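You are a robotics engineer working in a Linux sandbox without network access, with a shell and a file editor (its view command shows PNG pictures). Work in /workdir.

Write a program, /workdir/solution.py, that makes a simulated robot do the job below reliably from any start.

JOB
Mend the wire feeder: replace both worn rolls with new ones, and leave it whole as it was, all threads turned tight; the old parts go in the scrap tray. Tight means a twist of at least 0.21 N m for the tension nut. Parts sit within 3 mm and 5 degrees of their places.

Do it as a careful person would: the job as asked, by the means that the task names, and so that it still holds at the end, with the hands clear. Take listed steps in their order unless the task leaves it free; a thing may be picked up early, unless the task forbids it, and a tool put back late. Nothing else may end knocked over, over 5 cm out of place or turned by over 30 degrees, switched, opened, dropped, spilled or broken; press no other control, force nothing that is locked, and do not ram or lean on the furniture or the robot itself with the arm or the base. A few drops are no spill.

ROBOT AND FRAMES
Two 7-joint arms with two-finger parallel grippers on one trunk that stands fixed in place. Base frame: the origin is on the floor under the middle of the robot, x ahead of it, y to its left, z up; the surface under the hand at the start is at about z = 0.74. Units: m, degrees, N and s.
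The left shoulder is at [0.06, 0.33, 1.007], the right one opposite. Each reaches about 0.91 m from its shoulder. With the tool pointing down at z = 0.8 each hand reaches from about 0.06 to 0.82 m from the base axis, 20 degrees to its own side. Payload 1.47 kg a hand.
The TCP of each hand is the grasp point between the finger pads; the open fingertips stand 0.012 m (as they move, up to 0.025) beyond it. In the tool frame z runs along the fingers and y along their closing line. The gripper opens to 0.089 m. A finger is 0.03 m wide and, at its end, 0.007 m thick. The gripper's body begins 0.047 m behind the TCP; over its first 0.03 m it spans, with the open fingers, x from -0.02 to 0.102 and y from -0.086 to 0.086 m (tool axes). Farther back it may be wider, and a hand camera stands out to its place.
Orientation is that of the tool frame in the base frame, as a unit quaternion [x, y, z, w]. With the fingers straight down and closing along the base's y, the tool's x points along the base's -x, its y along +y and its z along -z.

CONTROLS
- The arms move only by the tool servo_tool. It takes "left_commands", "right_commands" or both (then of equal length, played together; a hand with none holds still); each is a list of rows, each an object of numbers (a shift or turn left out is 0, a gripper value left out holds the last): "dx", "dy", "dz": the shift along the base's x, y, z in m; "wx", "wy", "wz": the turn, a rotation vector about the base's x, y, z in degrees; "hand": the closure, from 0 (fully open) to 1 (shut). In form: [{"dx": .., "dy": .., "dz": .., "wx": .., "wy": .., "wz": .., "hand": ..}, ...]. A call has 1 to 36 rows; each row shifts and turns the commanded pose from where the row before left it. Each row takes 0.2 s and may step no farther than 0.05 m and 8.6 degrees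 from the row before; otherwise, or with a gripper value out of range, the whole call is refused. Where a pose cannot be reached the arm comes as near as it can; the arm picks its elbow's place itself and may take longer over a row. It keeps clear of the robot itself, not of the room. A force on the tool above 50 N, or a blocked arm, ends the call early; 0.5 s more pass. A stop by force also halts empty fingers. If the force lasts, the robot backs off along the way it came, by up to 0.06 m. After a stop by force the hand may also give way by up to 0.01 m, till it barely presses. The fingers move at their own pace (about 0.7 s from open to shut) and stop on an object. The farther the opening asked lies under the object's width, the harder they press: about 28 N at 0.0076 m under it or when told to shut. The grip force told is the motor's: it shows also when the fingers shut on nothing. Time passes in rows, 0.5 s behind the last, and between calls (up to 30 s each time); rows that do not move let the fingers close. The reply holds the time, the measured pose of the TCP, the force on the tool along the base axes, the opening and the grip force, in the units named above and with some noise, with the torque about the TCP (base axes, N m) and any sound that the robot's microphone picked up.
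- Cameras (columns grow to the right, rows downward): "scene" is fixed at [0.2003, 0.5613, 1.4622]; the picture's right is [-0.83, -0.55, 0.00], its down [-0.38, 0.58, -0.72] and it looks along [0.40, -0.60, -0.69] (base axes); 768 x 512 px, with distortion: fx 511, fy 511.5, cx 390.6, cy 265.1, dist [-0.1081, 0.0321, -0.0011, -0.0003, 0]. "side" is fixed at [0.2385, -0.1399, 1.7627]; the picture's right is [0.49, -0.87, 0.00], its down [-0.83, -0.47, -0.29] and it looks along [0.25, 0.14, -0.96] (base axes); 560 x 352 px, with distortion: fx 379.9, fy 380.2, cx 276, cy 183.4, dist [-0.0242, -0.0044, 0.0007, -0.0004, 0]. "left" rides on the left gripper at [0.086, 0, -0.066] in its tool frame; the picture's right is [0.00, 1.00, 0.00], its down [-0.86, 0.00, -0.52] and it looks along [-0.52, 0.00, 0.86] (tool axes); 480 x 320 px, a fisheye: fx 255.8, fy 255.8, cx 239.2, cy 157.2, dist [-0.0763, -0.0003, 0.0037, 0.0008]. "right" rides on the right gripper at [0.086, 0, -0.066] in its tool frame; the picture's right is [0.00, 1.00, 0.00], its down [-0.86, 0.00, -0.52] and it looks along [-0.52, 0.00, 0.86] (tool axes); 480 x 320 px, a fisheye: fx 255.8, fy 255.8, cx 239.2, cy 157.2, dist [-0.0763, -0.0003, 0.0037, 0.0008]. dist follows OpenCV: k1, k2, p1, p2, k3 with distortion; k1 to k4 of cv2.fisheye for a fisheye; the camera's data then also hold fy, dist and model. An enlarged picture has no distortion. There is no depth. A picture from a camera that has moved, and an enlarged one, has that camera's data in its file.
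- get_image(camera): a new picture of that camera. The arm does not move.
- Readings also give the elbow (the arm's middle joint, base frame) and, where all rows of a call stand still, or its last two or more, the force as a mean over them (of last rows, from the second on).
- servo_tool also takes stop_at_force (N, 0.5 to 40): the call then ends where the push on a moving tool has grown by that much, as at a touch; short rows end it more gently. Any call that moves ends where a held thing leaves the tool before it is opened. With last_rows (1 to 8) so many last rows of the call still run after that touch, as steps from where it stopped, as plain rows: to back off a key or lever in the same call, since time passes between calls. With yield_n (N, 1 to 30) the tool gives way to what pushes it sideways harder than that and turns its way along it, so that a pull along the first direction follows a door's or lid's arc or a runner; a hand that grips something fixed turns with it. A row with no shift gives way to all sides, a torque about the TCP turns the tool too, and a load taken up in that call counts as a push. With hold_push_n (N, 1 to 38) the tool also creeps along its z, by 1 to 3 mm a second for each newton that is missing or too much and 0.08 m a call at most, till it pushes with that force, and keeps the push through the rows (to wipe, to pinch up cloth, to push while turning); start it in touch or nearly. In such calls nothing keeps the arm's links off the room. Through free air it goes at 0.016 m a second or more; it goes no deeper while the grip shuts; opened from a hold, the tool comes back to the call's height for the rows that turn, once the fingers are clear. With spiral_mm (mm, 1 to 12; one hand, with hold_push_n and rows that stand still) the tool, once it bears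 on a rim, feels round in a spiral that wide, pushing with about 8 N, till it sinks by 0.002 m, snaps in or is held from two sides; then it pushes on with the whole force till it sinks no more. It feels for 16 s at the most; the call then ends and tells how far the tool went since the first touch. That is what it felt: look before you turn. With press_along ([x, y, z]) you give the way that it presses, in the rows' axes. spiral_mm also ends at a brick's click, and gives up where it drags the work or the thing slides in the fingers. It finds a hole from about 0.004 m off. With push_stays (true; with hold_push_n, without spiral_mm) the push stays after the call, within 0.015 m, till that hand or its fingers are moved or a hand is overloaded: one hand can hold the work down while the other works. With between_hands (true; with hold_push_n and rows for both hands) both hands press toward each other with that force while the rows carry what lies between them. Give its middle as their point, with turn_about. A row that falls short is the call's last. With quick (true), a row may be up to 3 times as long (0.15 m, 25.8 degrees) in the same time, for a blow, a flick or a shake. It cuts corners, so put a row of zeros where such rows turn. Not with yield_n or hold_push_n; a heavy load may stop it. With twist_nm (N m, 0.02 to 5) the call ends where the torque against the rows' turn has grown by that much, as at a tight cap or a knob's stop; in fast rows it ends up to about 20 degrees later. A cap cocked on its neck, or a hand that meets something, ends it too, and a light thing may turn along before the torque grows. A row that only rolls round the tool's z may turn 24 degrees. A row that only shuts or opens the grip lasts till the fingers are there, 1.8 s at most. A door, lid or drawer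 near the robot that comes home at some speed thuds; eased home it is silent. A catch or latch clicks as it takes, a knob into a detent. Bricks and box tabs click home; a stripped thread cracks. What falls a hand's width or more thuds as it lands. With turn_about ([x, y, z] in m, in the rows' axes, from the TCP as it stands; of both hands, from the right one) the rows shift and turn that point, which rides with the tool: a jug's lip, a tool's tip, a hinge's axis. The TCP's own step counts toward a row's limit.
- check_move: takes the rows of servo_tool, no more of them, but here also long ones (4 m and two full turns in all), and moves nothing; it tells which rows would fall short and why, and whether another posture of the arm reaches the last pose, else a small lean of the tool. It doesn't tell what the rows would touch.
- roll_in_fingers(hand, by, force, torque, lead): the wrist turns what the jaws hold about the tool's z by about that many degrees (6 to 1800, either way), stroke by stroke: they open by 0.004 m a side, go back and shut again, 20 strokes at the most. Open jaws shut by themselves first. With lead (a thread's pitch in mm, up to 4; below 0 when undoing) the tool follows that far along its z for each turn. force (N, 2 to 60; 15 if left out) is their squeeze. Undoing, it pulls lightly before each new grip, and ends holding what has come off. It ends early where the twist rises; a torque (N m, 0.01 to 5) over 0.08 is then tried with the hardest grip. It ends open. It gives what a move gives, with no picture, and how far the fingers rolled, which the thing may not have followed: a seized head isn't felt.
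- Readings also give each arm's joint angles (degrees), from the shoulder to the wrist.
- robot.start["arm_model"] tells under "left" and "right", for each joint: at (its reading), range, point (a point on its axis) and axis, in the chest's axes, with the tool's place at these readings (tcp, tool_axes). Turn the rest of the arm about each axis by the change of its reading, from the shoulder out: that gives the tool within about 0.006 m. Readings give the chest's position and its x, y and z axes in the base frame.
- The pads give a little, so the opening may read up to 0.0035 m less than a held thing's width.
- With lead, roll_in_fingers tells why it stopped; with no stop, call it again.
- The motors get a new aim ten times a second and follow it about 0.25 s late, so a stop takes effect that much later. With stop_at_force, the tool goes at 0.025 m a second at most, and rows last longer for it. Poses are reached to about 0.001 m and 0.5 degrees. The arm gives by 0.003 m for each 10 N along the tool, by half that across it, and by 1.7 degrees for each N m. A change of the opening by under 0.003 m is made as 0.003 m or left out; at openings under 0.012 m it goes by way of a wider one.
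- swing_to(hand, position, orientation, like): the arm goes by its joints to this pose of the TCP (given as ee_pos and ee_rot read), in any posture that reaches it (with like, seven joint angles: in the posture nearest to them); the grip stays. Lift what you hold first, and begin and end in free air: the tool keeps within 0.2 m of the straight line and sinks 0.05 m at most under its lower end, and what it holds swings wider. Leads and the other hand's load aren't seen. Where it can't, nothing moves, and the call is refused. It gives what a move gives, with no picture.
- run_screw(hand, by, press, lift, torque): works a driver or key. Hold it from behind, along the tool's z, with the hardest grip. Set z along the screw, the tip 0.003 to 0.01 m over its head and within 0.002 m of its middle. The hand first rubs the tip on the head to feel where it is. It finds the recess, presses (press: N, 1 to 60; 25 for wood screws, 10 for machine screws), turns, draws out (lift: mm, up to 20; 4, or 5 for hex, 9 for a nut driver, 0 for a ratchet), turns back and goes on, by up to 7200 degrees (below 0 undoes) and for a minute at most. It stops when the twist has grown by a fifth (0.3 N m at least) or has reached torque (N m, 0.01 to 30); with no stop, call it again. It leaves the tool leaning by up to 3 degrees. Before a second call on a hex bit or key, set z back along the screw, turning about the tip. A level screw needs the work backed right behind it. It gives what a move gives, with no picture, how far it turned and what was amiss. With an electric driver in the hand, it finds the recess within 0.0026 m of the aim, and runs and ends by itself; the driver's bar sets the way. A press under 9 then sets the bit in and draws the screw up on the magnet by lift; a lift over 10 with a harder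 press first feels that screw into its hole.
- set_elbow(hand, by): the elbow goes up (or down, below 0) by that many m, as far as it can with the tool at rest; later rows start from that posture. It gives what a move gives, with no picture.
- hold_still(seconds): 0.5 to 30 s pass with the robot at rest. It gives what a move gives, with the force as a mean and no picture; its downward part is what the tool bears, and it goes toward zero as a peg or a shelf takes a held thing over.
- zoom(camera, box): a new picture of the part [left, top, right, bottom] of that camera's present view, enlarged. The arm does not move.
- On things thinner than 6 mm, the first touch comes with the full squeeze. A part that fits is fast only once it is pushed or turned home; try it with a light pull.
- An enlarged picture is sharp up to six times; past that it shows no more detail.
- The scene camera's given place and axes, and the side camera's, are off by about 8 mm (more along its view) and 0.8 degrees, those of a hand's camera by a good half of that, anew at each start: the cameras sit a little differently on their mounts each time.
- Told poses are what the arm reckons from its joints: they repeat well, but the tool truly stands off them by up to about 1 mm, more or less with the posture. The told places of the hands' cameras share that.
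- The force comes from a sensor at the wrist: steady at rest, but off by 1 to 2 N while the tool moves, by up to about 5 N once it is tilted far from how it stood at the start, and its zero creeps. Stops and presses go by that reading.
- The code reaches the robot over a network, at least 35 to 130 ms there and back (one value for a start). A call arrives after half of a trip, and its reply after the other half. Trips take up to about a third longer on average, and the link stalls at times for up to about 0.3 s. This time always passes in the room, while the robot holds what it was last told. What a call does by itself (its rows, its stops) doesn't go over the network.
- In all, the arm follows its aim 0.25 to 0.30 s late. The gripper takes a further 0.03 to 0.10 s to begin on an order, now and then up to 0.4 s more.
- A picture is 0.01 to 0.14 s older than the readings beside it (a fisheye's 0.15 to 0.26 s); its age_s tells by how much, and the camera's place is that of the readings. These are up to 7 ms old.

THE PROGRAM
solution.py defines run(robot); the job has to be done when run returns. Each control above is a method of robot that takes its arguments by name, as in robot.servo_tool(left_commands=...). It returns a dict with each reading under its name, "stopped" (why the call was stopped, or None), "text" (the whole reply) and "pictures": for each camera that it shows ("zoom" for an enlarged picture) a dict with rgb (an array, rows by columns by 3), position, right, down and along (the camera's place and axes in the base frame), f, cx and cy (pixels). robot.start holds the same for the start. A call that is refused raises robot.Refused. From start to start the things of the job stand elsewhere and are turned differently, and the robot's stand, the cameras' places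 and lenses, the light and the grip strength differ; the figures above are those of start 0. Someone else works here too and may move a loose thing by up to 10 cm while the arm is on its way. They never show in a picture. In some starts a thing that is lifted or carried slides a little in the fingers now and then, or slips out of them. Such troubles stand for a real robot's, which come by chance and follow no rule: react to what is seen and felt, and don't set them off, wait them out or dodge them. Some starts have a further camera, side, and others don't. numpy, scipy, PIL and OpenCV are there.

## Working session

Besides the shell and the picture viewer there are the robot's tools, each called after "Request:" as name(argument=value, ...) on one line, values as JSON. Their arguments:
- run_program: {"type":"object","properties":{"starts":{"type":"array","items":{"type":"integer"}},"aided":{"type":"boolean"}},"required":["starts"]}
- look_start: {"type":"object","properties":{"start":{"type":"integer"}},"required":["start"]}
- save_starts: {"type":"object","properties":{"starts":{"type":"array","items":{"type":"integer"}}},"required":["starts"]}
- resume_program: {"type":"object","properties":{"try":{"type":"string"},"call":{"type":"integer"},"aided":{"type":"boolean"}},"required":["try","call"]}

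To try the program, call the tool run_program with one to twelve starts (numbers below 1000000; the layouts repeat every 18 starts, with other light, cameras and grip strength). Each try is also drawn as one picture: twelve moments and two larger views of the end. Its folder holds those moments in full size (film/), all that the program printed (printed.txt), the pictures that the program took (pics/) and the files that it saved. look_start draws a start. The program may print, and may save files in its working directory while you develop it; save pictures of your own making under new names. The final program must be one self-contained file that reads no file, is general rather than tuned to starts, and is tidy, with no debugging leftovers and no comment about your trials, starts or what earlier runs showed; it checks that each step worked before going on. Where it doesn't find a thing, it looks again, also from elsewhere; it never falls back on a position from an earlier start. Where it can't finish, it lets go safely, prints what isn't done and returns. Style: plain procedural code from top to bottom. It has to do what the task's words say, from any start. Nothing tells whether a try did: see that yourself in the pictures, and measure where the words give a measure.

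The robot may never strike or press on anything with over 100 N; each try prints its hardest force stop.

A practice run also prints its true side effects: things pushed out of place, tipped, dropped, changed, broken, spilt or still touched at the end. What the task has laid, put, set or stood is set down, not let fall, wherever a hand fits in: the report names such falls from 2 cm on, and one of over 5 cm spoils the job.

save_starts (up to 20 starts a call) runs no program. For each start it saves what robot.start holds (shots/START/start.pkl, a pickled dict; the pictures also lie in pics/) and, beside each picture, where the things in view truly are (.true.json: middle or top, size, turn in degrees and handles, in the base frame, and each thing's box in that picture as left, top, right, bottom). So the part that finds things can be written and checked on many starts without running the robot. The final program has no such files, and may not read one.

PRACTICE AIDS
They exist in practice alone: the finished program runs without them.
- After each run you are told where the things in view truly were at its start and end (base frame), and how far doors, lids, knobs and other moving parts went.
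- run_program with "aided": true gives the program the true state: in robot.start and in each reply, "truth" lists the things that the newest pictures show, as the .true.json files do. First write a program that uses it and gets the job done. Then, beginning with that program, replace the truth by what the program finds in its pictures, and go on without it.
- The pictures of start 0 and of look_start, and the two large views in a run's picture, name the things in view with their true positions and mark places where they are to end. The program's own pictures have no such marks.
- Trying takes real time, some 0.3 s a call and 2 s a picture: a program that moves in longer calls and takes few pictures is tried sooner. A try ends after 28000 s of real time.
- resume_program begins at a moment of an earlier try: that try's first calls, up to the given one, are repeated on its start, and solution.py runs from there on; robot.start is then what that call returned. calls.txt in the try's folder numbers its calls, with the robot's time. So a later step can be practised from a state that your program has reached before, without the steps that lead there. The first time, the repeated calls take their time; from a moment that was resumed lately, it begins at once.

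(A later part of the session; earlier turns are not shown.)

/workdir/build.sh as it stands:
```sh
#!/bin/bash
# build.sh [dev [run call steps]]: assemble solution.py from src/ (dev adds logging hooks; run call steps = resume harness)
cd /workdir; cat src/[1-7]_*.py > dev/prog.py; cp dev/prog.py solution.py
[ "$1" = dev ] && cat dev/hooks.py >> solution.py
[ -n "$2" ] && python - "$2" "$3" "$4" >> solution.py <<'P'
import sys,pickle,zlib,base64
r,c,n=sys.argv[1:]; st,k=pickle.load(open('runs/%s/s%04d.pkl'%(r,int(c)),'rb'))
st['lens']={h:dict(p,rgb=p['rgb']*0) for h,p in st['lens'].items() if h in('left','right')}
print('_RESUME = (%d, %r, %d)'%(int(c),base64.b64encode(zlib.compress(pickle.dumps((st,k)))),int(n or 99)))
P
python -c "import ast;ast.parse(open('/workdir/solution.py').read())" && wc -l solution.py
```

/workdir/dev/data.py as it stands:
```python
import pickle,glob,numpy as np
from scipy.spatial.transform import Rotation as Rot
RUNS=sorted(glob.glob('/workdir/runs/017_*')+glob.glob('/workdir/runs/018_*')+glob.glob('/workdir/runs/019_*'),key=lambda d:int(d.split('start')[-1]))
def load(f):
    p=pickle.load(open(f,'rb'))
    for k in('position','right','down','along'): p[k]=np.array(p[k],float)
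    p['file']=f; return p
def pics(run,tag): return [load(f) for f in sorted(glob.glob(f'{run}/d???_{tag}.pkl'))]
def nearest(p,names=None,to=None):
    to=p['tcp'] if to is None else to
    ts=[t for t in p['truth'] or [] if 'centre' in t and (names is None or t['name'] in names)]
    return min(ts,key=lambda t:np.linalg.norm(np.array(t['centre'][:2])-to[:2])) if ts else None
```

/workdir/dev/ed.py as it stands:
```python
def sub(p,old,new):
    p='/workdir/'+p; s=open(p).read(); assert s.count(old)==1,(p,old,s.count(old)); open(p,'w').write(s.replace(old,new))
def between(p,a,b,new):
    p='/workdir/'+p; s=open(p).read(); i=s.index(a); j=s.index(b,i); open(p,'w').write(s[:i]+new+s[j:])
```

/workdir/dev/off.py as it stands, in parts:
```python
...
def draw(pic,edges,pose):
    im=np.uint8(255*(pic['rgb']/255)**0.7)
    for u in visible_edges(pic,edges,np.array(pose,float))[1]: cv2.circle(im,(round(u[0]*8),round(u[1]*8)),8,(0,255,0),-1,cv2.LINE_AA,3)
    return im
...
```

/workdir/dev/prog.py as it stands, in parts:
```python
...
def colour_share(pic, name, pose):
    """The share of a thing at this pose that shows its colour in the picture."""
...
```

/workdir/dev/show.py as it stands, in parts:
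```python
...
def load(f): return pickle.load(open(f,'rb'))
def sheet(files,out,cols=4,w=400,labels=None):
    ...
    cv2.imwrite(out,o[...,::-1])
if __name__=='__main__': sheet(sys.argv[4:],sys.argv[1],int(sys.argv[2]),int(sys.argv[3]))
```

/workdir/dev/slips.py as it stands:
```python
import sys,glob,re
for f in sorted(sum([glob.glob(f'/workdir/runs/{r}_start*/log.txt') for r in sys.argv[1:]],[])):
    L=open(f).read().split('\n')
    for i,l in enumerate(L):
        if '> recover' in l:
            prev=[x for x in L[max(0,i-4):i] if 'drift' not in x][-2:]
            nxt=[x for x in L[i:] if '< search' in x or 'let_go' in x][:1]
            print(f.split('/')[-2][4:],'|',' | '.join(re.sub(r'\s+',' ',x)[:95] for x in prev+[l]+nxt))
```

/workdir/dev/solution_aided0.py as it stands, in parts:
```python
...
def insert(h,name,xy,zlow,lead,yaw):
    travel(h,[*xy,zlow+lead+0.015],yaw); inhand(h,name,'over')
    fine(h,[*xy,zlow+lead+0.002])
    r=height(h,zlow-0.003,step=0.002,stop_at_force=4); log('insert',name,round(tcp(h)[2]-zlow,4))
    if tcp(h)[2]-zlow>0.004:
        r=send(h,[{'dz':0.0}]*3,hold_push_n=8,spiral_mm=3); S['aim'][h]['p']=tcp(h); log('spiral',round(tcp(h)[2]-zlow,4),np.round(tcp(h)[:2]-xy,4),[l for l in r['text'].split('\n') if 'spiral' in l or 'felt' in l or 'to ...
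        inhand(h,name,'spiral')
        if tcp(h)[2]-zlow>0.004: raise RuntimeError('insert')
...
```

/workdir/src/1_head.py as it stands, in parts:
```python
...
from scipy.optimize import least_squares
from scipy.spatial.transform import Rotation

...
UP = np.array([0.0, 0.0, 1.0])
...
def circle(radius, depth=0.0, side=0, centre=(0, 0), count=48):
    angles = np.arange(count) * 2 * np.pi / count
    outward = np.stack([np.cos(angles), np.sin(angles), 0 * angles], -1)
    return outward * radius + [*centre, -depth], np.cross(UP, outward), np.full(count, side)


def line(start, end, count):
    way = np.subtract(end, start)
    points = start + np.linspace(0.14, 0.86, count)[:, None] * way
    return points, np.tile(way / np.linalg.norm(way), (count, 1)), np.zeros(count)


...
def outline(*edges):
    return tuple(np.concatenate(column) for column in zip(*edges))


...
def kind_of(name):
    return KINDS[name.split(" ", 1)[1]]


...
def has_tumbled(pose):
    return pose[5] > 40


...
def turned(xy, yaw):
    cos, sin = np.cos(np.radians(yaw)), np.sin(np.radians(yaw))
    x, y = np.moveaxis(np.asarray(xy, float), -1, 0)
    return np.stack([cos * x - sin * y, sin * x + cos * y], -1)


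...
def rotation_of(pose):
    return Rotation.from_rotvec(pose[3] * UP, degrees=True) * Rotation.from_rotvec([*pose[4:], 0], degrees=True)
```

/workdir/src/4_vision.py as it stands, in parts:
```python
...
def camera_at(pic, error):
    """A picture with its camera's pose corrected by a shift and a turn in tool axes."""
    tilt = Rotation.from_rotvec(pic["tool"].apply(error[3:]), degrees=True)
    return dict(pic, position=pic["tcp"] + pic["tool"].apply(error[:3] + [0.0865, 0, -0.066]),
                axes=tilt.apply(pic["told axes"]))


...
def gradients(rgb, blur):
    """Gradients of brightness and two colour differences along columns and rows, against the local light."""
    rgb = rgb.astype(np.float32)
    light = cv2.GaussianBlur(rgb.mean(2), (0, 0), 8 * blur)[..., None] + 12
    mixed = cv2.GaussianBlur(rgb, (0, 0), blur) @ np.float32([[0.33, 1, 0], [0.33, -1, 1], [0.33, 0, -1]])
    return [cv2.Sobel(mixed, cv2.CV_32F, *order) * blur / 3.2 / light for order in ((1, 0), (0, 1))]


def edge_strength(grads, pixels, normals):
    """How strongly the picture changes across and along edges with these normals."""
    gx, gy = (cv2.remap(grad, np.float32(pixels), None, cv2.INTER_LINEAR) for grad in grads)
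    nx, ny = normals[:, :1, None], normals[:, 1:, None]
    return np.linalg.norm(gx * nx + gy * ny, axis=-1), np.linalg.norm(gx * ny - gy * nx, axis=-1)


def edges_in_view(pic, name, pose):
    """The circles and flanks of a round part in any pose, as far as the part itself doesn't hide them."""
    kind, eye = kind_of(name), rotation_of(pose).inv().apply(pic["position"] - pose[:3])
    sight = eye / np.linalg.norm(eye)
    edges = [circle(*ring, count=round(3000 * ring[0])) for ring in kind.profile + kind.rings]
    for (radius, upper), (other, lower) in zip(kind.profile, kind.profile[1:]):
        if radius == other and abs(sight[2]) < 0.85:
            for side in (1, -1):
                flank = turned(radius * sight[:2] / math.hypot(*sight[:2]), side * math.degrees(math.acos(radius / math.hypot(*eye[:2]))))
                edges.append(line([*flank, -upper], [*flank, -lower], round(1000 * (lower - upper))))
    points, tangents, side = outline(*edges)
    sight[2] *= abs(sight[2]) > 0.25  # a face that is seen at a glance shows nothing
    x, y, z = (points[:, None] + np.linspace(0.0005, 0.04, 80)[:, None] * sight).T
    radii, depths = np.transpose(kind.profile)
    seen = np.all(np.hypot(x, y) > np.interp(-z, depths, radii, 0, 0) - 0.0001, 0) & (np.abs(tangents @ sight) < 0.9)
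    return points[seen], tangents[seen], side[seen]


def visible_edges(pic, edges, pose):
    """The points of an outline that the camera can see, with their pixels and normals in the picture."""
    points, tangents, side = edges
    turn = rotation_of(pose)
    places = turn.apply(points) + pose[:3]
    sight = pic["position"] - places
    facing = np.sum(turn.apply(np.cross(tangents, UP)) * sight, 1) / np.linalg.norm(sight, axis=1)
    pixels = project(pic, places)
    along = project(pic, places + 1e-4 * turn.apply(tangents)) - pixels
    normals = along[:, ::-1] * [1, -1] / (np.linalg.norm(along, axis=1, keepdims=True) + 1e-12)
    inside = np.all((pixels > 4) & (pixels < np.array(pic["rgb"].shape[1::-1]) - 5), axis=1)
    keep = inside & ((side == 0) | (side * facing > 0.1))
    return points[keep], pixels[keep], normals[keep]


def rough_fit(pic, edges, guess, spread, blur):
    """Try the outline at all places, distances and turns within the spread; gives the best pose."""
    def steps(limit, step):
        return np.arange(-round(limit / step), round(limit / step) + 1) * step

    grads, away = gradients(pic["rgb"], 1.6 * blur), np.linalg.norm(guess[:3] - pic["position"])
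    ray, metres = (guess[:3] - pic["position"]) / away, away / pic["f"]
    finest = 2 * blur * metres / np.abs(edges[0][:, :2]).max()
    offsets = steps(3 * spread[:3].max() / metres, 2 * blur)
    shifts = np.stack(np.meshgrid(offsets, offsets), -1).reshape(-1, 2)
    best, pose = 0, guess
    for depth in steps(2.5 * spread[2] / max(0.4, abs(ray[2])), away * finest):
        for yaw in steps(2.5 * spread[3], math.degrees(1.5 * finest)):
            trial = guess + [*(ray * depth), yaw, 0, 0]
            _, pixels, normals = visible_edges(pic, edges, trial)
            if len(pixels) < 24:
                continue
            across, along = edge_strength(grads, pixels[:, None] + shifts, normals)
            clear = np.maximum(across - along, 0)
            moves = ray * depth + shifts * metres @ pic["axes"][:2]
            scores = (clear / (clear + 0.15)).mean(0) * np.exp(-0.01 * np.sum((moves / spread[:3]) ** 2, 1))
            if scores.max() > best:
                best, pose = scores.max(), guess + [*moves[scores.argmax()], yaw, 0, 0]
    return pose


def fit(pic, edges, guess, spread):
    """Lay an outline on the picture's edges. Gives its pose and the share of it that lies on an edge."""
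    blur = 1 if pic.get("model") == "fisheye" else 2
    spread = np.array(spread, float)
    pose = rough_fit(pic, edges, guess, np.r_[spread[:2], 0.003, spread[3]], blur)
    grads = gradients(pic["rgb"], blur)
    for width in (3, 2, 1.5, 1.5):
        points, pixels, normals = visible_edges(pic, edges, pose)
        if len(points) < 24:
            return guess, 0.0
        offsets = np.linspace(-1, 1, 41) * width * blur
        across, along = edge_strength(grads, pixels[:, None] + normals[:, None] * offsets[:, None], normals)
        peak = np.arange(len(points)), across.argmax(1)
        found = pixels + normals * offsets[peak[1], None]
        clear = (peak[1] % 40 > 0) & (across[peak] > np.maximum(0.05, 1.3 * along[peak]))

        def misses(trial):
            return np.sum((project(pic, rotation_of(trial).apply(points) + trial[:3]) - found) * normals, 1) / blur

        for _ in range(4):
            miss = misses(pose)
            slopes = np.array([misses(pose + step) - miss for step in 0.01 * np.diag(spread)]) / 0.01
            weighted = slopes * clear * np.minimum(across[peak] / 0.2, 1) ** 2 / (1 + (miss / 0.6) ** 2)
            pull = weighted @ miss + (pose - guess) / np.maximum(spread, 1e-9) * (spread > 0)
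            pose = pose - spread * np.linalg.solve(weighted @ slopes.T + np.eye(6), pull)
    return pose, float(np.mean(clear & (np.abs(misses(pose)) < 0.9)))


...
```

View /tmp/a.png

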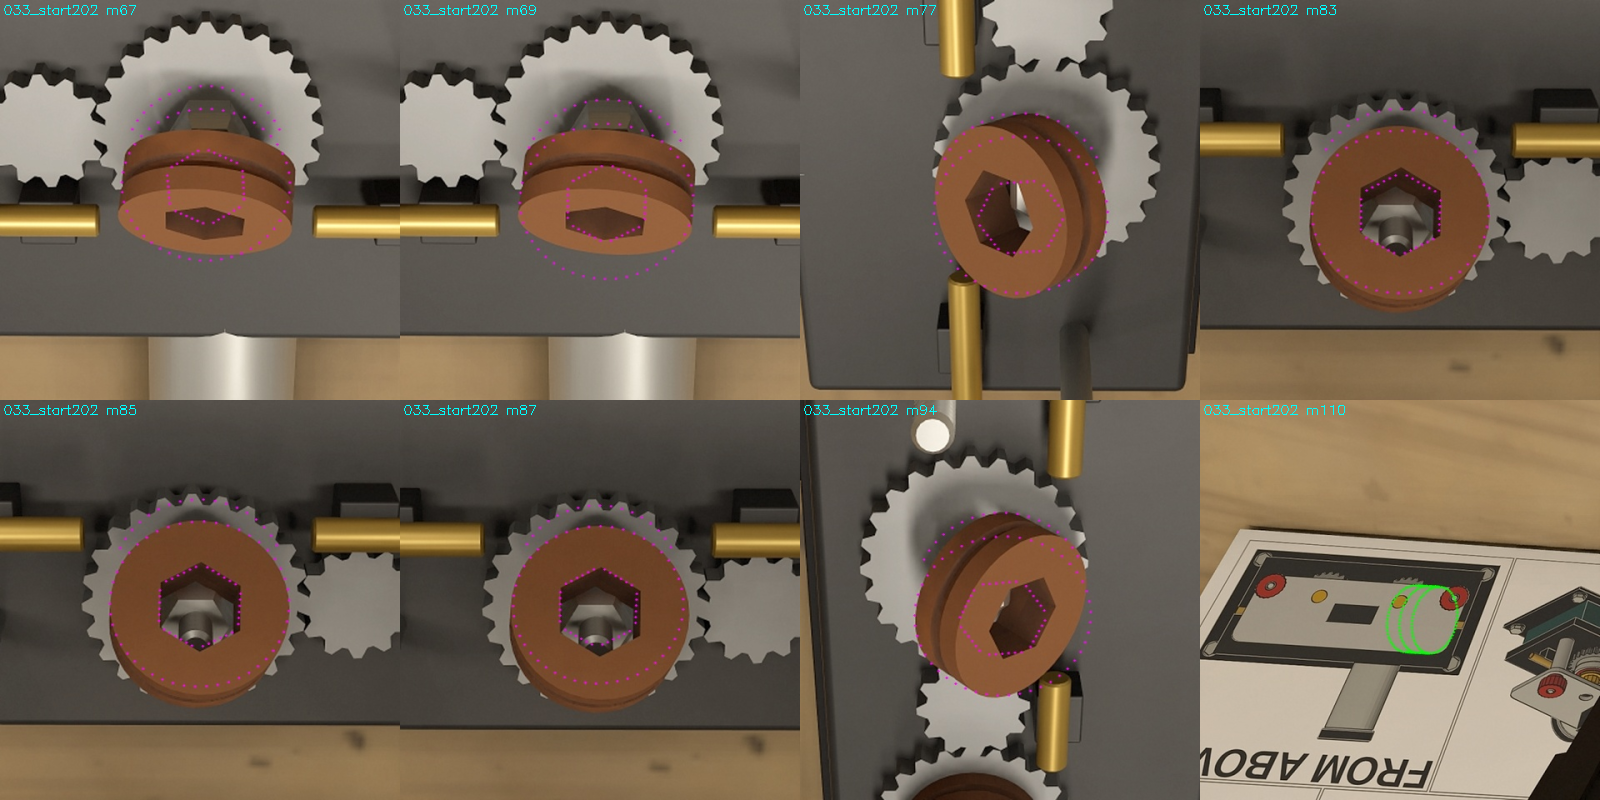

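```bash
cd /workdir && python dev/slips.py 021 025 026 | cut -c1-260; ls runs | wc -l; ls runs | sed 's/_start.*//' | uniq -c | tr '\n' ' '; cat dev/off.py; cat dev/x_up.py; cat dev/ed.py
```

```text
start100 | 562 call 385 ['heard: pop'] [0.5656 0.0624 0.8583] [-0.3 -0.1 0.2] | 562 < take True [0.0005 0. 0.0124] 0.0179 | 571 > recover right cap | 586 < search True [0.2877 0.051 0.757 0. 0. 0. ]
start100 | 1045 call 747 stopped in row 7 (left hand): the force on the tool changed [] [0.5844 0.0993 0.9 | 1046 ! slide_on the pressure bridge doesn't go on | 1046 > recover pressure bridge | 1064 > let_go pressure bridge [ 0.6398 0.3804 0.789 25.1782 0. 0. 
start101 | 817 < check_grip [-0.0001 -0. 0.0124] 15 0.0177 | 817 ! slide_on the left cap doesn't sit straight in the fingers | 817 > recover left cap | 830 > let_go left cap [ 0.3907 0.0696 0.757 -149.8659 0. 0. ] tcp [0.3907 0.0695 0.7695] held a
start101 | 1088 call 805 stopped in row 5 (right hand): the force on the tool changed [] [0.5339 0.0495 0. | 1090 ! slide_on the pressure bridge doesn't go on | 1090 > recover pressure bridge | 1116 > let_go pressure bridge [ 0.3498 -0.4503 0.789 -0.4504 0. 0.
start101 | 1234 call 926 stopped in row 4 (right hand): the force on the tool changed [] [0.5357 0.0492 0. | 1234 ! slide_on the pressure bridge doesn't go on | 1234 > recover pressure bridge | 1261 > let_go pressure bridge [ 0.3498 -0.451 0.789 -0.2158 0. 0. 
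start102 | 646 call 420 stopped in row 8 (right hand): the force on the tool changed [] [0.6636 0.0375 0.8 | 646 ! take the fingers met something at the left worn roll | 646 > recover left worn roll | 663 < search True [ 0.6651 0.0403 0.808 -0.0543 0. 0. ]
start102 | 684 call 443 stopped in row 8 (right hand): the force on the tool changed [] [0.6637 0.0365 0.8 | 684 ! take the fingers met something at the left worn roll | 684 > recover left worn roll | 700 < search True [ 0.6654 0.0401 0.808 -0.0481 0. 0. ]
start102 | 723 call 465 stopped in row 8 (right hand): the force on the tool changed [] [0.664 0.0366 0.82 | 723 ! take the fingers met something at the left worn roll | 723 > recover left worn roll | 739 < search True [ 0.6653 0.04 0.808 -0.1282 0. 0. ]
start102 | 763 call 487 stopped in row 8 (right hand): the force on the tool changed [] [0.6639 0.0366 0.8 | 763 ! take the fingers met something at the left worn roll | 763 > recover left worn roll | 780 < search True [ 0.6654 0.0403 0.808 -0.0639 0. 0. ]
start102 | 801 call 509 stopped in row 8 (right hand): the force on the tool changed [] [0.6633 0.0371 0.8 | 801 ! take the fingers met something at the left worn roll | 801 > recover left worn roll | 819 < search True [ 0.6653 0.0399 0.808 -0.0614 0. 0. ]
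start103 | 1117 ! take the right nut isn't where it was | 1117 ! slide_on the right nut isn't where it was | 1117 > recover right nut | 1133 < search True [ 0.2905 -0.1007 0.758 0. 0. 0. ]
start104 | 743 < take True [-0. -0. 0.0133] 0.04 | 747 ! slide_on the left new roll slipped out of the fingers | 747 > recover left new roll | 756 < search True [ 0.5369 0.1964 0.754 -13.9659 0. 0. ]
start104 | 834 ! take the right new roll isn't where it was | 834 ! slide_on the right new roll isn't where it was | 834 > recover right new roll | 848 < search True [ 0.7484 0.2577 0.754 -11.3032 0. 0. ]
start105 | 857 ! take the right cap isn't where it was | 857 ! slide_on the right cap isn't where it was | 857 > recover right cap | 864 < search True [ 0.2351 -0.0784 0.757 0. 0. 0. ]
start106 | 582 m062 left worn roll q1.61 [ 0.615 -0.0602 0.8086 0.1369 0. 0. ] d [-0.2 -0.1 0.6 0.1 0. 0.  | 591 ! take the left worn roll slipped out of the fingers | 591 > recover left worn roll | 610 < search True [ 0.6155 -0.0607 0.808 -0.2665 0. 0. ]
start106 | 594 ! search the arm was stopped (stopped in row 2 (right hand): the force on the tool passed i | 594 ! recover the arm was stopped (stopped in row 2 (right hand): the force on the tool passed  | 594 > recover left worn roll | 610 < search True [ 0.
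start106 | 596 ! search the arm was stopped (stopped in row 2 (right hand): the force on the tool passed i | 596 ! recover the arm was stopped (stopped in row 2 (right hand): the force on the tool passed  | 596 > recover left worn roll | 610 < search True [ 0.
start106 | 599 ! search the arm was stopped (stopped in row 2 (right hand): the held thing left the tool;  | 599 ! recover the arm was stopped (stopped in row 2 (right hand): the held thing left the tool; | 599 > recover left worn roll | 610 < search True [ 0.
start106 | 778 < take True [ 0.0002 -0. 0.0132] 0.0401 | 779 ! slide_on the left new roll slipped out of the fingers | 779 > recover left new roll | 793 < search True [ 0.4461 0.004 0.754 -20.4027 0. 0. ]
start107 | 566 m067 left worn roll q1.35 [ 0.5651 -0.0098 0.8085 -0.3313 0. 0. ] d [ 0.1 0.9 0.5 -0.1 0. 0 | 576 < take True [-0.0006 -0. 0.0131] 0.0399 | 577 > recover left worn roll | 586 < search True [ 0.5656 -0.0105 0.808 0.5235 0. 0. ]
start107 | 791 < take True [ 0.0002 -0. 0.0135] 0.0399 | 792 ! slide_on the right new roll slipped out of the fingers | 792 > recover right new roll | 798 < search True [0.6237 0.1492 0.754 8.3382 0. 0. ]
start107 | 964 < take True [-0.0003 -0. 0.0305] 0.0439 | 966 ! slide_on the pressure bridge slipped out of the fingers | 966 > recover pressure bridge | 971 < search True [ 0.3391 -0.4727 0.789 -5.9509 0.0264 -0.7954]
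start108 | 490 < check_grip [-0. -0.0005 0.0301] -0.02 0.044 | 492 call 334 stopped in row 3 (right hand): the force on the tool changed [] [ 0.3394 -0.4707 0 | 494 > recover pressure bridge | 502 < search True [ 0.3385 -0.4727 0.789 -0.5887 0.0514 -0.5477]
start108 | 776 < take True [-0. 0. 0.0132] 0.04 | 778 ! slide_on the right new roll slipped out of the fingers | 778 > recover right new roll | 786 < search True [ 0.4404 0.2485 0.754 -1.6206 0. 0. ]
start110 | 684 < take True [-0.0002 -0. 0.0135] 0.04 | 686 ! slide_on the left new roll slipped out of the fingers | 686 > recover left new roll | 697 < search True [ 0.3755 -0.0395 0.754 -22.2327 0. 0. ]
start110 | 951 ! take the pressure bridge isn't where it was | 951 ! slide_on the pressure bridge isn't where it was | 951 > recover pressure bridge | 958 < search True [ 0.239 -0.4708 0.789 -3.4018 -0.0045 -1.2074]
start114 | 476 m050 pressure bridge q1.44 [ 0.6816 0.0013 0.8355 0.0887 0.0589 -0.0847] d [-0.1 0. 0.5 -0. | 489 < take True [ 0.0024 -0. 0.0323] 0.0441 | 496 > recover pressure bridge | 511 < search True [ 0.4818 -0.3786 0.789 -24.529 -0.2404 -0.6315]
start114 | 620 < take True [-0.0001 -0. 0.0155] 0.0399 | 623 refused swing_to it found no way there; nothing moved [0.7240225581083977, -0.2614161650973 | 623 > recover left worn roll | 643 > let_go left worn roll [ 0.4618 -0.1184 0.754 0.1621 0. 0. ] tcp [ 0.
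start114 | 718 < take True [0.0004 0. 0.0154] 0.0399 | 724 m076 scrap tray q1.55 [ 0.7744 -0.2694 0.7718 20.7137 -0.0365 0.354 ] d [ 1.8 -0.4 -3.2 -0. | 724 > recover right worn roll | 739 > let_go right worn roll [ 0.6823 -0.3989 0.754 -359.8379 0. 0. ] tcp [
start114 | 761 < take True [0.0007 0. 0.0157] 0.0393 | 770 m080 scrap tray q1.41 [ 0.7744 -0.2692 0.7726 20.8429 0.0102 0.5113] d [ 1.5 -0.1 -2.4 0.1  | 770 > recover right worn roll | 786 > let_go right worn roll [ 0.682 -0.3987 0.754 -359.8854 0. 0. ] tcp [ 
start114 | 806 < take True [ 0.0006 -0. 0.0153] 0.0393 | 815 m084 scrap tray q1.59 [ 0.774 -0.2694 0.7724 20.7263 -0.0391 1.1218] d [ 0.7 -0.4 -2.6 -0.1 | 815 > recover right worn roll | 832 > let_go right worn roll [ 0.682 -0.3988 0.754 -359.7708 0. 0. ] tcp 
start114 | 851 < take True [0.0003 0. 0.0156] 0.0393 | 860 m088 scrap tray q1.55 [ 0.7751 -0.2705 0.7706 21.003 0.8716 0.642 ] d [ 2.3 -1.4 -4.4 0.3 0 | 860 > recover right worn roll | 876 > let_go right worn roll [ 0.6822 -0.3979 0.754 -359.8187 0. 0. ] tcp [
start114 | 896 < take True [0.0001 0. 0.0159] 0.0393 | 904 m092 scrap tray q1.61 [ 0.7757 -0.2707 0.7699 21.1639 1.0399 0.1952] d [ 2.6 -0.6 -5.1 0.2  | 904 > recover right worn roll | 920 > let_go right worn roll [ 0.6827 -0.3989 0.754 -360.4431 0. 0. ] tcp [
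start114 | 940 < take True [0.001 0. 0.0159] 0.0393 | 948 m096 scrap tray q1.61 [ 0.7758 -0.2709 0.7698 20.9914 1.122 0.4714] d [ 2.4 -0.7 -5.2 -0.2  | 948 > recover None | 965 > let_go right worn roll [ 0.6818 -0.3982 0.754 -359.8853 0. 0. ] tcp [ 0.6808 -0.3
start115 | 777 SLIP 569 [0.626 0.2698 0.9036] 0.0 | 777 ! slide_on the left new roll slipped out of the fingers | 777 > recover left new roll | 785 < search True [ 0.6379 0.2679 0.754 17.4915 0. 0. ]
start116 | 500 < take True [-0.0003 -0. 0.0301] 0.0439 | 518 SLIP 384 [ 0.3568 -0.4285 0.9567] 0.0317 | 518 > recover pressure bridge | 524 < search True [ 0.3624 -0.4161 0.789 26.1626 0.2819 -0.0246]
start117 | 933 > let_go left cap [0.5647 0.0887 0.825 0. 0. 0. ] tcp [0.5636 0.0897 0.8381] held at [ 0.56 | 936 m089 left cap q1.39 [0.5668 0.0894 0.8283 0. 0. 0. ] d [2.1 0.7 3.3 0. 0. 0. ] | 936 > recover left cap | 952 < search True [0.5576 0.0146 0.825 0.
start117 | 966 ! take the left cap isn't where it was | 966 ! slide_on the left cap isn't where it was | 966 > recover left cap | 981 < search True [0.5916 0.0072 0.757 0. 0. 0. ]
start117 | 981 < search True [0.5916 0.0072 0.757 0. 0. 0. ] | 981 ! slide_on there is no room to grip the left cap | 981 > recover left cap | 984 < search True [0.5819 0.0098 0.757 0. 0. 0. ]
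start117 | 984 < search True [0.5819 0.0098 0.757 0. 0. 0. ] | 984 ! slide_on there is no room to grip the left cap | 984 > recover left cap | 988 < search True [0.5649 0.0899 0.825 0. 0. 0. ]
start117 | 1015 ! take the left cap doesn't come free | 1015 ! slide_on the left cap doesn't come free | 1015 > recover left cap | 1026 < search True [0.6097 0.0829 0.761 0. 0. 0. ]
start119 | 291 < take True [ 0.0006 -0. 0.0105] 0.0275 | 293 SLIP 239 [0.3897 0.1504 0.9058] 0.0 | 293 > recover left nut | 305 < search True [0.4158 0.1384 0.758 0. 0. 0. ]
start119 | 1061 ! take the left nut isn't where it was | 1061 ! slide_on the left nut isn't where it was | 1061 > recover left nut | 1111 < search True [0.4142 0.1385 0.762 0. 0. 0. ]
start119 | 1117 ! take the left nut isn't where it was | 1117 ! slide_on the left nut isn't where it was | 1117 > recover left nut | 1168 < search True [0.4141 0.1385 0.762 0. 0. 0. ]
start119 | 1174 ! take the left nut isn't where it was | 1174 ! slide_on the left nut isn't where it was | 1174 > recover left nut | 1238 < search True [0.4162 0.1369 0.758 0. 0. 0. ]
start119 | 1245 ! take the left nut isn't where it was | 1245 ! slide_on the left nut isn't where it was | 1245 > recover left nut | 1307 < search True [0.4161 0.1369 0.758 0. 0. 0. ]
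start119 | 1314 ! take the left nut isn't where it was | 1314 ! slide_on the left nut isn't where it was | 1314 > recover left nut | 1379 < search True [0.4159 0.137 0.758 0. 0. 0. ]
start132 | 1090 ! take the left nut isn't where it was | 1090 ! slide_on the left nut isn't where it was | 1090 > recover left nut | 1098 < search True [0.5805 0.1112 0.758 0. 0. 0. ]
85
      1 002       1 003       1 004       1 005       1 006       1 007       1 008       1 009       1 010       1 011       1 012       1 013       1 014       2 015       2 016       2 017       6 018      12 019       2 020       4 021       1 022       1 023       1 024       9 025      12 026       1 027       1 028       1 029       1 030       1 031       1 032      12 033 import sys,time; sys.path.insert(0,'/workdir/dev')
import pickle,glob,numpy as np
import prog as P
from prog import *
from data import RUNS,load,nearest
from show import sheet
np.set_printoptions(suppress=True,linewidth=200,precision=2)
def pics(run,tag,err=None):
    out=[]
    for f in sorted(glob.glob(f'{run}/d???_{tag}.pkl')):
        p=load(f); p['tool']=Rotation.from_quat(p['quat']); p['told axes']=np.array([p['right'],p['down'],p['along']]); p['rgb']=np.ascontiguousarray(p['rgb'])
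        out.append(camera_at(p,np.zeros(6) if err is None else err[run,p['hand']]))
    return out
def draw(pic,edges,pose):
    im=np.uint8(255*(pic['rgb']/255)**0.7)
    for u in visible_edges(pic,edges,np.array(pose,float))[1]: cv2.circle(im,(round(u[0]*8),round(u[1]*8)),8,(0,255,0),-1,cv2.LINE_AA,3)
    return im
def reset():
    S.things={}; S.fixed_blocks=[]; S.feeder=None; S.hand='left'; S.held=None; S.places={}; S.bumps=[]
    S.shoulder={h:np.array([.06,.33*s,1.007]) for h,s in SIDE.items()}

def x_up(name):
    for name, xy in _TODO:
        S.things[name] = level_pose(xy, TABLE + kind_of(name).tall)
    for name, xy in _TODO:
        S.places.setdefault(name, S.feeder)
        _log("=== UP", name)
        for attempt in range(3):
            try:
                recover(name); break
            except Mishap as e: _log("fail", e)
        _log("=== DONE", name, S.things.get(name), _CALLS[0])
S.first_view = -55
STEPS[9] = (x_up, "x", "")
def sub(p,old,new):
    p='/workdir/'+p; s=open(p).read(); assert s.count(old)==1,(p,old,s.count(old)); open(p,'w').write(s.replace(old,new))
def between(p,a,b,new):
    p='/workdir/'+p; s=open(p).read(); i=s.index(a); j=s.index(b,i); open(p,'w').write(s[:i]+new+s[j:])
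```

```bash
cd /workdir && cp -r src src_v2 && python - <<'E'
import sys; sys.path.insert(0,'dev')
from ed import *
sub('src/1_head.py','return pose[5] > 40','return pose[5] > 10')
between('src/4_vision.py','def rough_fit','def fit(','''def gradients_of(pic, blur):
    known = pic.setdefault("gradients", {})
    if blur not in known:
        known[blur] = gradients(pic["rgb"], blur)
    return known[blur]


def rough_fit(pic, edges, guess, spread, blur):
    """Try the outline at all places, distances and turns within the spread; gives the best score and pose."""
    def steps(limit, step):
        return np.arange(-round(limit / step), round(limit / step) + 1) * step

    grads, away = gradients_of(pic, 1.6 * blur), np.linalg.norm(guess[:3] - pic["position"])
    ray, metres = (guess[:3] - pic["position"]) / away, away / pic["f"]
    finest = 2 * blur * metres / np.abs(edges[0][:, :2]).max()
    offsets = steps(3 * spread[:3].max() / metres, 2 * blur)
    shifts = np.stack(np.meshgrid(offsets, offsets), -1).reshape(-1, 2)
    best, pose = 0, guess
    for depth in steps(2.5 * spread[2] / max(0.4, abs(ray[2])), away * finest):
        for yaw in steps(2.5 * spread[3], math.degrees(1.5 * finest)):
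            trial = guess + [*(ray * depth), yaw, 0, 0]
            _, pixels, normals = visible_edges(pic, edges, trial)
            if len(pixels) < 24:
                continue
            across, along = edge_strength(grads, pixels[:, None] + shifts, normals)
            clear = np.maximum(across - along, 0)
            moves = ray * depth + shifts * metres @ pic["axes"][:2]
            scores = (clear / (clear + 0.15)).mean(0) * np.exp(-0.01 * np.sum((moves / spread[:3]) ** 2, 1))
            if scores.max() > best:
                best, pose = scores.max(), guess + [*moves[scores.argmax()], yaw, 0, 0]
    return best, pose


''')
sub('src/4_vision.py','''    pose = rough_fit(pic, edges, guess, np.r_[spread[:2], 0.003, spread[3]], blur)
    grads = gradients(pic["rgb"], blur)''','''    pose = rough_fit(pic, edges, guess, np.r_[spread[:2], 0.003, spread[3]], blur)[1]
    grads = gradients_of(pic, blur)''')
E
./build.sh dev; cat > dev/t23.py <<'E'
from off import *
import math
def make_out(name, guess, pic, N=8):
    kind=kind_of(name); trials=[]
    sight=guess[:3]-pic['position']
    for z in (0.775,0.8,0.825,0.85):
        middle=pic['position']+sight*(z-pic['position'][2])/sight[2]
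        for tilt in range(0,max(kind.lies)+1,18):
            for yaw in range(0,360,24) if tilt%180 else [0]:
                trial=np.array([0,0,0,yaw,0,tilt],float); trial[:3]=middle+kind.tall/2*rotation_of(trial).apply(UP)
                trials.append(rough_fit(pic,edges_in_view(pic,name,trial),trial,np.array([.004,.004,.001,0]),4))
    out=[]
    for sc,pose in sorted(trials,key=lambda t:-t[0])[:N]:
        p0=pose
        for _ in range(3):
            e=edges_in_view(pic,name,pose); pose,share=fit(pic,e,pose,[.002,.002,.004,8,0,6])
        out.append((share,len(e[0]),sc,pose,p0))
    return out
if __name__=='__main__':
    ims=[]
    for n in sys.argv[2:]:
        d=pickle.load(open(f'/workdir/runs/{sys.argv[1]}/m{int(n):03d}.pkl','rb')); t=time.time()
        o=make_out(d['name'],d['guess'],d['pic']); print(n,round(time.time()-t,1),[round(x[0],2) for x in o],[round(x[2],2) for x in o])
        b=max(o,key=lambda x:x[0]); print('   ',b[1],(b[3]*[1e3,1e3,1e3,1,1,1]).round(1),'colour',colour_share(d['pic'],d['name'],b[3]))
        ims.append(draw(d['pic'],edges_in_view(d['pic'],d['name'],b[3]),b[3]))
    sheet(ims,'/tmp/a.png',4,400)
E
cat dev/show.py | head -30
```

```text
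1481 solution.py
import pickle,sys,cv2,numpy as np,glob
def load(f): return pickle.load(open(f,'rb'))
def sheet(files,out,cols=4,w=400,labels=None):
    ims=[]
    for i,f in enumerate(files):
        im=np.ascontiguousarray(load(f)['rgb'] if isinstance(f,str) else f)
        s=w/max(im.shape[:2]); im=cv2.resize(im,None,fx=s,fy=s,interpolation=cv2.INTER_AREA)
        t=labels[i] if labels else (f.split('/')[-2][4:]+' '+f.split('/')[-1][:-4] if isinstance(f,str) else '')
        cv2.putText(im,t,(3,14),0,0.45,(0,255,255),1); ims.append(im)
    H=max(i.shape[0] for i in ims); W=max(i.shape[1] for i in ims)
    rows=-(-len(ims)//cols); o=np.zeros((rows*H,cols*W,3),np.uint8)
    for k,im in enumerate(ims): o[k//cols*H:k//cols*H+im.shape[0],k%cols*W:k%cols*W+im.shape[1]]=im
    cv2.imwrite(out,o[...,::-1])
if __name__=='__main__': sheet(sys.argv[4:],sys.argv[1],int(sys.argv[2]),int(sys.argv[3]))
```

```bash
cd /workdir/dev && python t23.py 033_start202 67 77 83 94 66 72 76 110
```

```text
67 7.1 [0.84, 0.83, 0.36, 0.83, 0.45, 0.59, 0.46, 0.5] [np.float64(0.64), np.float64(0.55), np.float64(0.54), np.float64(0.54), np.float64(0.52), np.float64(0.5), np.float64(0.49), np.float64(0.49)]
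    128 [526.1  88.9 820.   -7.2   0.   40.8] colour 1.0
77 6.7 [0.55, 0.46, 0.54, 0.43, 0.52, 0.47, 0.57, 0.53] [np.float64(0.67), np.float64(0.67), np.float64(0.66), np.float64(0.66), np.float64(0.66), np.float64(0.66), np.float64(0.66), np.float64(0.65)]
    124 [520.   94.5 808.5 273.5   0.   33.1] colour 1.0
83 7.1 [0.79, 0.73, 0.82, 0.74, 0.75, 0.76, 0.78, 0.71] [np.float64(0.77), np.float64(0.75), np.float64(0.75), np.float64(0.74), np.float64(0.74), np.float64(0.73), np.float64(0.71), np.float64(0.71)]
    125 [527.2  89.6 829.8 362.3   0.   19.3] colour 1.0
94 6.7 [0.39, 0.36, 0.38, 0.35, 0.37, 0.39, 0.35, 0.82] [np.float64(0.69), np.float64(0.68), np.float64(0.65), np.float64(0.65), np.float64(0.64), np.float64(0.64), np.float64(0.63), np.float64(0.62)]
    152 [525.4  88.5 821.1  -7.1   0.   40.8] colour 1.0
66 4.2 [0.49, 0.54, 0.48, 0.54, 0.31, 0.38, 0.4, 0.27] [np.float64(0.51), np.float64(0.5), np.float64(0.49), np.float64(0.49), np.float64(0.48), np.float64(0.48), np.float64(0.48), np.float64(0.48)]
    152 [612.   93.7 813.5  -0.3   0.   90.8] colour 0.0
72 4.8 [0.86, 0.74, 0.85, 0.86, 0.77, 0.44, 0.78, 0.77] [np.float64(0.8), np.float64(0.8), np.float64(0.8), np.float64(0.78), np.float64(0.77), np.float64(0.77), np.float64(0.77), np.float64(0.77)]
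    126 [508.6  13.8 814.7 147.5   0.   23.3] colour 0.96875
76 1.8 [0.23, 0.2, 0.26, 0.23, 0.22, 0.21, 0.18, 0.21] [np.float64(0.27), np.float64(0.26), np.float64(0.26), np.float64(0.25), np.float64(0.25), np.float64(0.25), np.float64(0.25), np.float64(0.25)]
    152 [411.6  82.5 777.2  80.2   0.   36.6] colour 0.09375
110 0.9 [0.31, 0.38, 0.31, 0.52, 0.41, 0.36, 0.35, 0.37] [np.float64(0.57), np.float64(0.57), np.float64(0.57), np.float64(0.56), np.float64(0.55), np.float64(0.55), np.float64(0.54), np.float64(0.54)]
    152 [718.3  -3.9 853.8 201.5   0.   40. ] colour 0.052083333333333336
```

View /tmp/a.png

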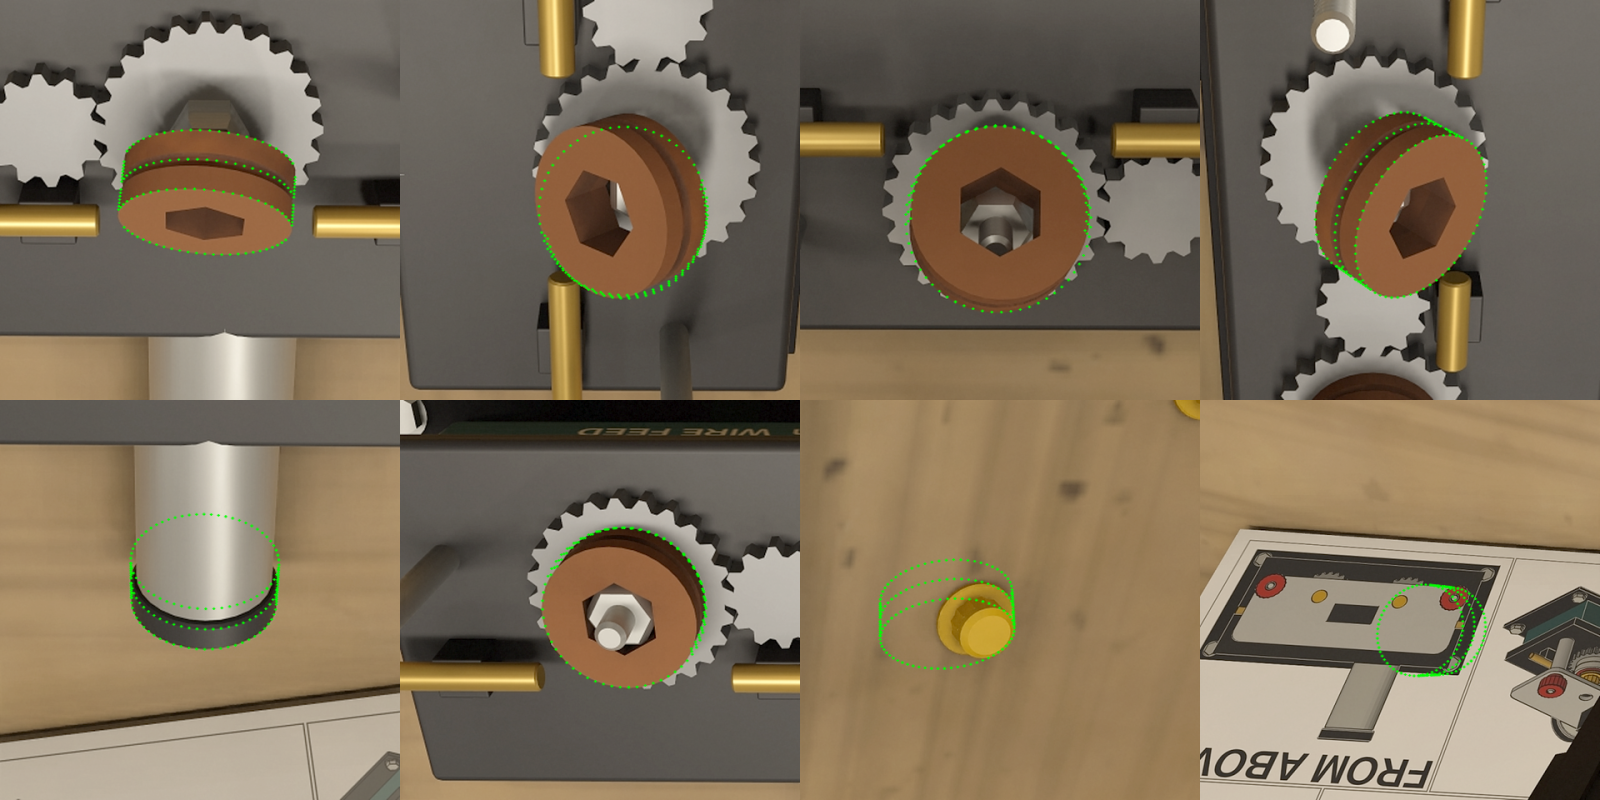

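```bash
cd /workdir && python - <<'E'
import sys; sys.path.insert(0,'dev')
from ed import *
between('src/4_vision.py','def edges_in_view','def visible_edges','''def edges_in_view(pic, name, pose):
    """The circles and flanks of a round part in any pose, as far as they can be seen and told apart."""
    kind, eye = kind_of(name), rotation_of(pose).inv().apply(pic["position"] - pose[:3])
    sight, aside = eye / np.linalg.norm(eye), math.hypot(*eye[:2])
    edges = [circle(*ring, count=round(3000 * ring[0])) for ring in kind.profile + kind.rings]
    for (radius, upper), (other, lower) in zip(kind.profile, kind.profile[1:]):
        if radius == other and abs(sight[2]) < 0.85:
            for side in (1, -1):
                flank = turned(radius * eye[:2] / aside, side * math.degrees(math.acos(radius / aside)))
                edges.append(line([*flank, -upper], [*flank, -lower], round(500 * (lower - upper))))
    points, tangents, side = outline(*edges)
    sight[2] *= abs(sight[2]) > 0.25  # a face that is seen at a glance shows nothing
    x, y, z = (points[:, None] + np.linspace(0.0005, 0.04, 80)[:, None] * sight).T
    radii, depths = np.transpose(kind.profile)
    seen = np.all(np.hypot(x, y) > np.interp(-z, depths, radii, 0, 0) - 0.0001, 0) & (np.abs(tangents @ sight) < 0.9)
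    flat = np.cross(points, eye / np.linalg.norm(eye))
    seen &= ~np.tril(cdist(flat, flat) < 0.0012, -1)[:, seen].any(1)
    return points[seen], tangents[seen], side[seen]


''')
sub('src/1_head.py','from scipy.spatial.transform','from scipy.spatial.distance import cdist\nfrom scipy.spatial.transform')
sub('dev/t23.py',"trials.append(rough_fit(pic,edges_in_view(pic,name,trial),trial,np.array([.004,.004,.001,0]),4))","e=edges_in_view(pic,name,trial); sc,po=rough_fit(pic,e,trial,np.array([.004,.004,.001,0]),4); trials.append((float((sc-.3)*len(e[0])),po))")
sub('dev/t23.py',"b=max(o,key=lambda x:x[0])","b=max(o,key=lambda x:(x[0]-.35)*x[1])")
E
./build.sh dev; cd dev; python t23.py 033_start202 67 77 83 94 66 72 76 110; head -30 t21.py t22.py
```

```text
1484 solution.py
67 6.0 [0.83, 0.39, 0.82, 0.38, 0.83, 0.45, 0.31, 0.3] [32.05, 26.59, 25.38, 25.15, 23.88, 23.39, 21.99, 21.89]
    102 [526.2  88.9 819.9  -7.2   0.   40.8] colour 1.0
77 5.6 [0.6, 0.78, 0.37, 0.45, 0.37, 0.43, 0.32, 0.35] [39.94, 38.12, 36.81, 36.64, 36.41, 35.82, 34.05, 34.01]
    120 [525.5  89.3 820.8  -7.2   0.   40.8] colour 1.0
83 5.1 [0.58, 0.55, 0.75, 0.82, 0.46, 0.77, 0.68, 0.77] [46.06, 44.83, 44.16, 43.48, 42.48, 42.13, 41.37, 40.22]
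    60 [527.4  89.9 829.5  22.6   0.   29.3] colour 1.0
94 5.3 [0.81, 0.34, 0.3, 0.3, 0.31, 0.33, 0.81, 0.25] [37.65, 36.84, 36.62, 36.4, 34.93, 34.53, 34.31, 34.21]
    124 [525.4  88.6 821.1  -7.1   0.   40.8] colour 1.0
66 2.5 [0.4, 0.26, 0.25, 0.3, 0.4, 0.42, 0.36, 0.28] [21.76, 21.47, 20.84, 20.39, 20.28, 20.04, 19.89, 19.68]
    120 [634.9  97.  772.8 185.9   0.   79.8] colour 0.0
72 3.6 [0.77, 0.78, 0.73, 0.7, 0.47, 0.77, 0.82, 0.45] [52.58, 51.13, 50.14, 49.9, 49.29, 49.29, 48.61, 47.72]
    114 [514.7   9.9 808.1   2.3   0.   -0. ] colour 0.9270833333333334
76 1.6 [0.17, 0.12, 0.16, 0.17, 0.15, 0.18, 0.17, 0.11] [-1.82, -2.0, -2.5, -3.46, -3.6, -4.19, -4.88, -4.89]
    60 [414.5  77.5 782.  328.    0.   26.1] colour 0.07291666666666667
110 0.9 [0.38, 0.37, 0.25, 0.36, 0.29, 0.36, 0.36, 0.25] [28.03, 28.03, 27.37, 26.65, 26.64, 25.98, 25.74, 25.63]
    120 [711.8  -2.8 852.6 191.6   0.   76.7] colour 0.11458333333333333
==> t21.py <==
import sys,pickle,glob; sys.path.insert(0,'/workdir/dev')
from prog import *
for n in (2,3,6,7,11,12,16,17,21,22,26,28,30):
    d=pickle.load(open(f'/workdir/runs/030_start118/m{n:03d}.pkl','rb')); g=d['guess'].copy(); g[2]=TABLE+top_height(d['name'],g[5]); _,p,q=measure(d['name'],g,d['spread'],d['pic']); print(n,d['name'],round(d['q'],2),round(q,2),((p-g)*[1e3,1e3,1e3,1,1,1]).round(1)[:4])
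import prog as P
S.things={}; rng=np.random.default_rng(0); k=0
for f in sorted(glob.glob('/workdir/runs/026_start1*/m*.pkl')):
    d=pickle.load(open(f,'rb'))
    if d['q']>1.25 and not d['held'] and d['pose'][2]<.762 and d['name'][-3:] in('nut','cap') and d['spread']>.0025:
        P.picture=lambda *a:d['pic']; S.things={}
        ok=identify(d['name'],d['pose']+[*rng.normal(0,.002,2),0,0,0,0]); k+=1
        if not ok or S.things[d['name']][5]!=0: print('WRONG',f[-20:],d['name'],ok,S.things)
print(k,'upright tested')

==> t22.py <==
import sys,pickle,glob; sys.path.insert(0,'/workdir/dev')
from prog import *
import prog as P
fs=sorted(glob.glob('/workdir/runs/026_start119/m*.pkl'))[100:]+sorted(glob.glob('/workdir/runs/026_start117/m*.pkl'))[89:]
k=0;seen=[]
for f in fs:
    d=pickle.load(open(f,'rb'))
    if d['q']<1.2 and not d['held'] and d['guess'][2]<.762 and distance(d['guess'],(.416,.14))>.03 and k<60:
        P.picture=lambda *a:d['pic']; S.things={}; k+=1
        ok=identify(d['name'],d['guess'])
        if ok: p=S.things[d['name']]; print('FALSE',f[-20:],d['name'],p.round(3),measure(d['name'],p,pic=d['pic'])[2]*.45)
print(k,'junk tested')
for f in sorted(glob.glob('/workdir/runs/029_start118/d_nut_a*.pkl')):
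    (w,pic),t=pickle.load(open(f,'rb')); P.picture=lambda *a:pic
    for xy in ((.505,-.10),(.5,-.115),(.49,-.12),(.48,-.125)):
        S.things={}
        if identify('left nut',level_pose(xy,.752)): p=S.things['left nut']; print('tray',f[-10:],xy,p.round(3),measure('left nut',p,pic=pic)[2]*.45)
```

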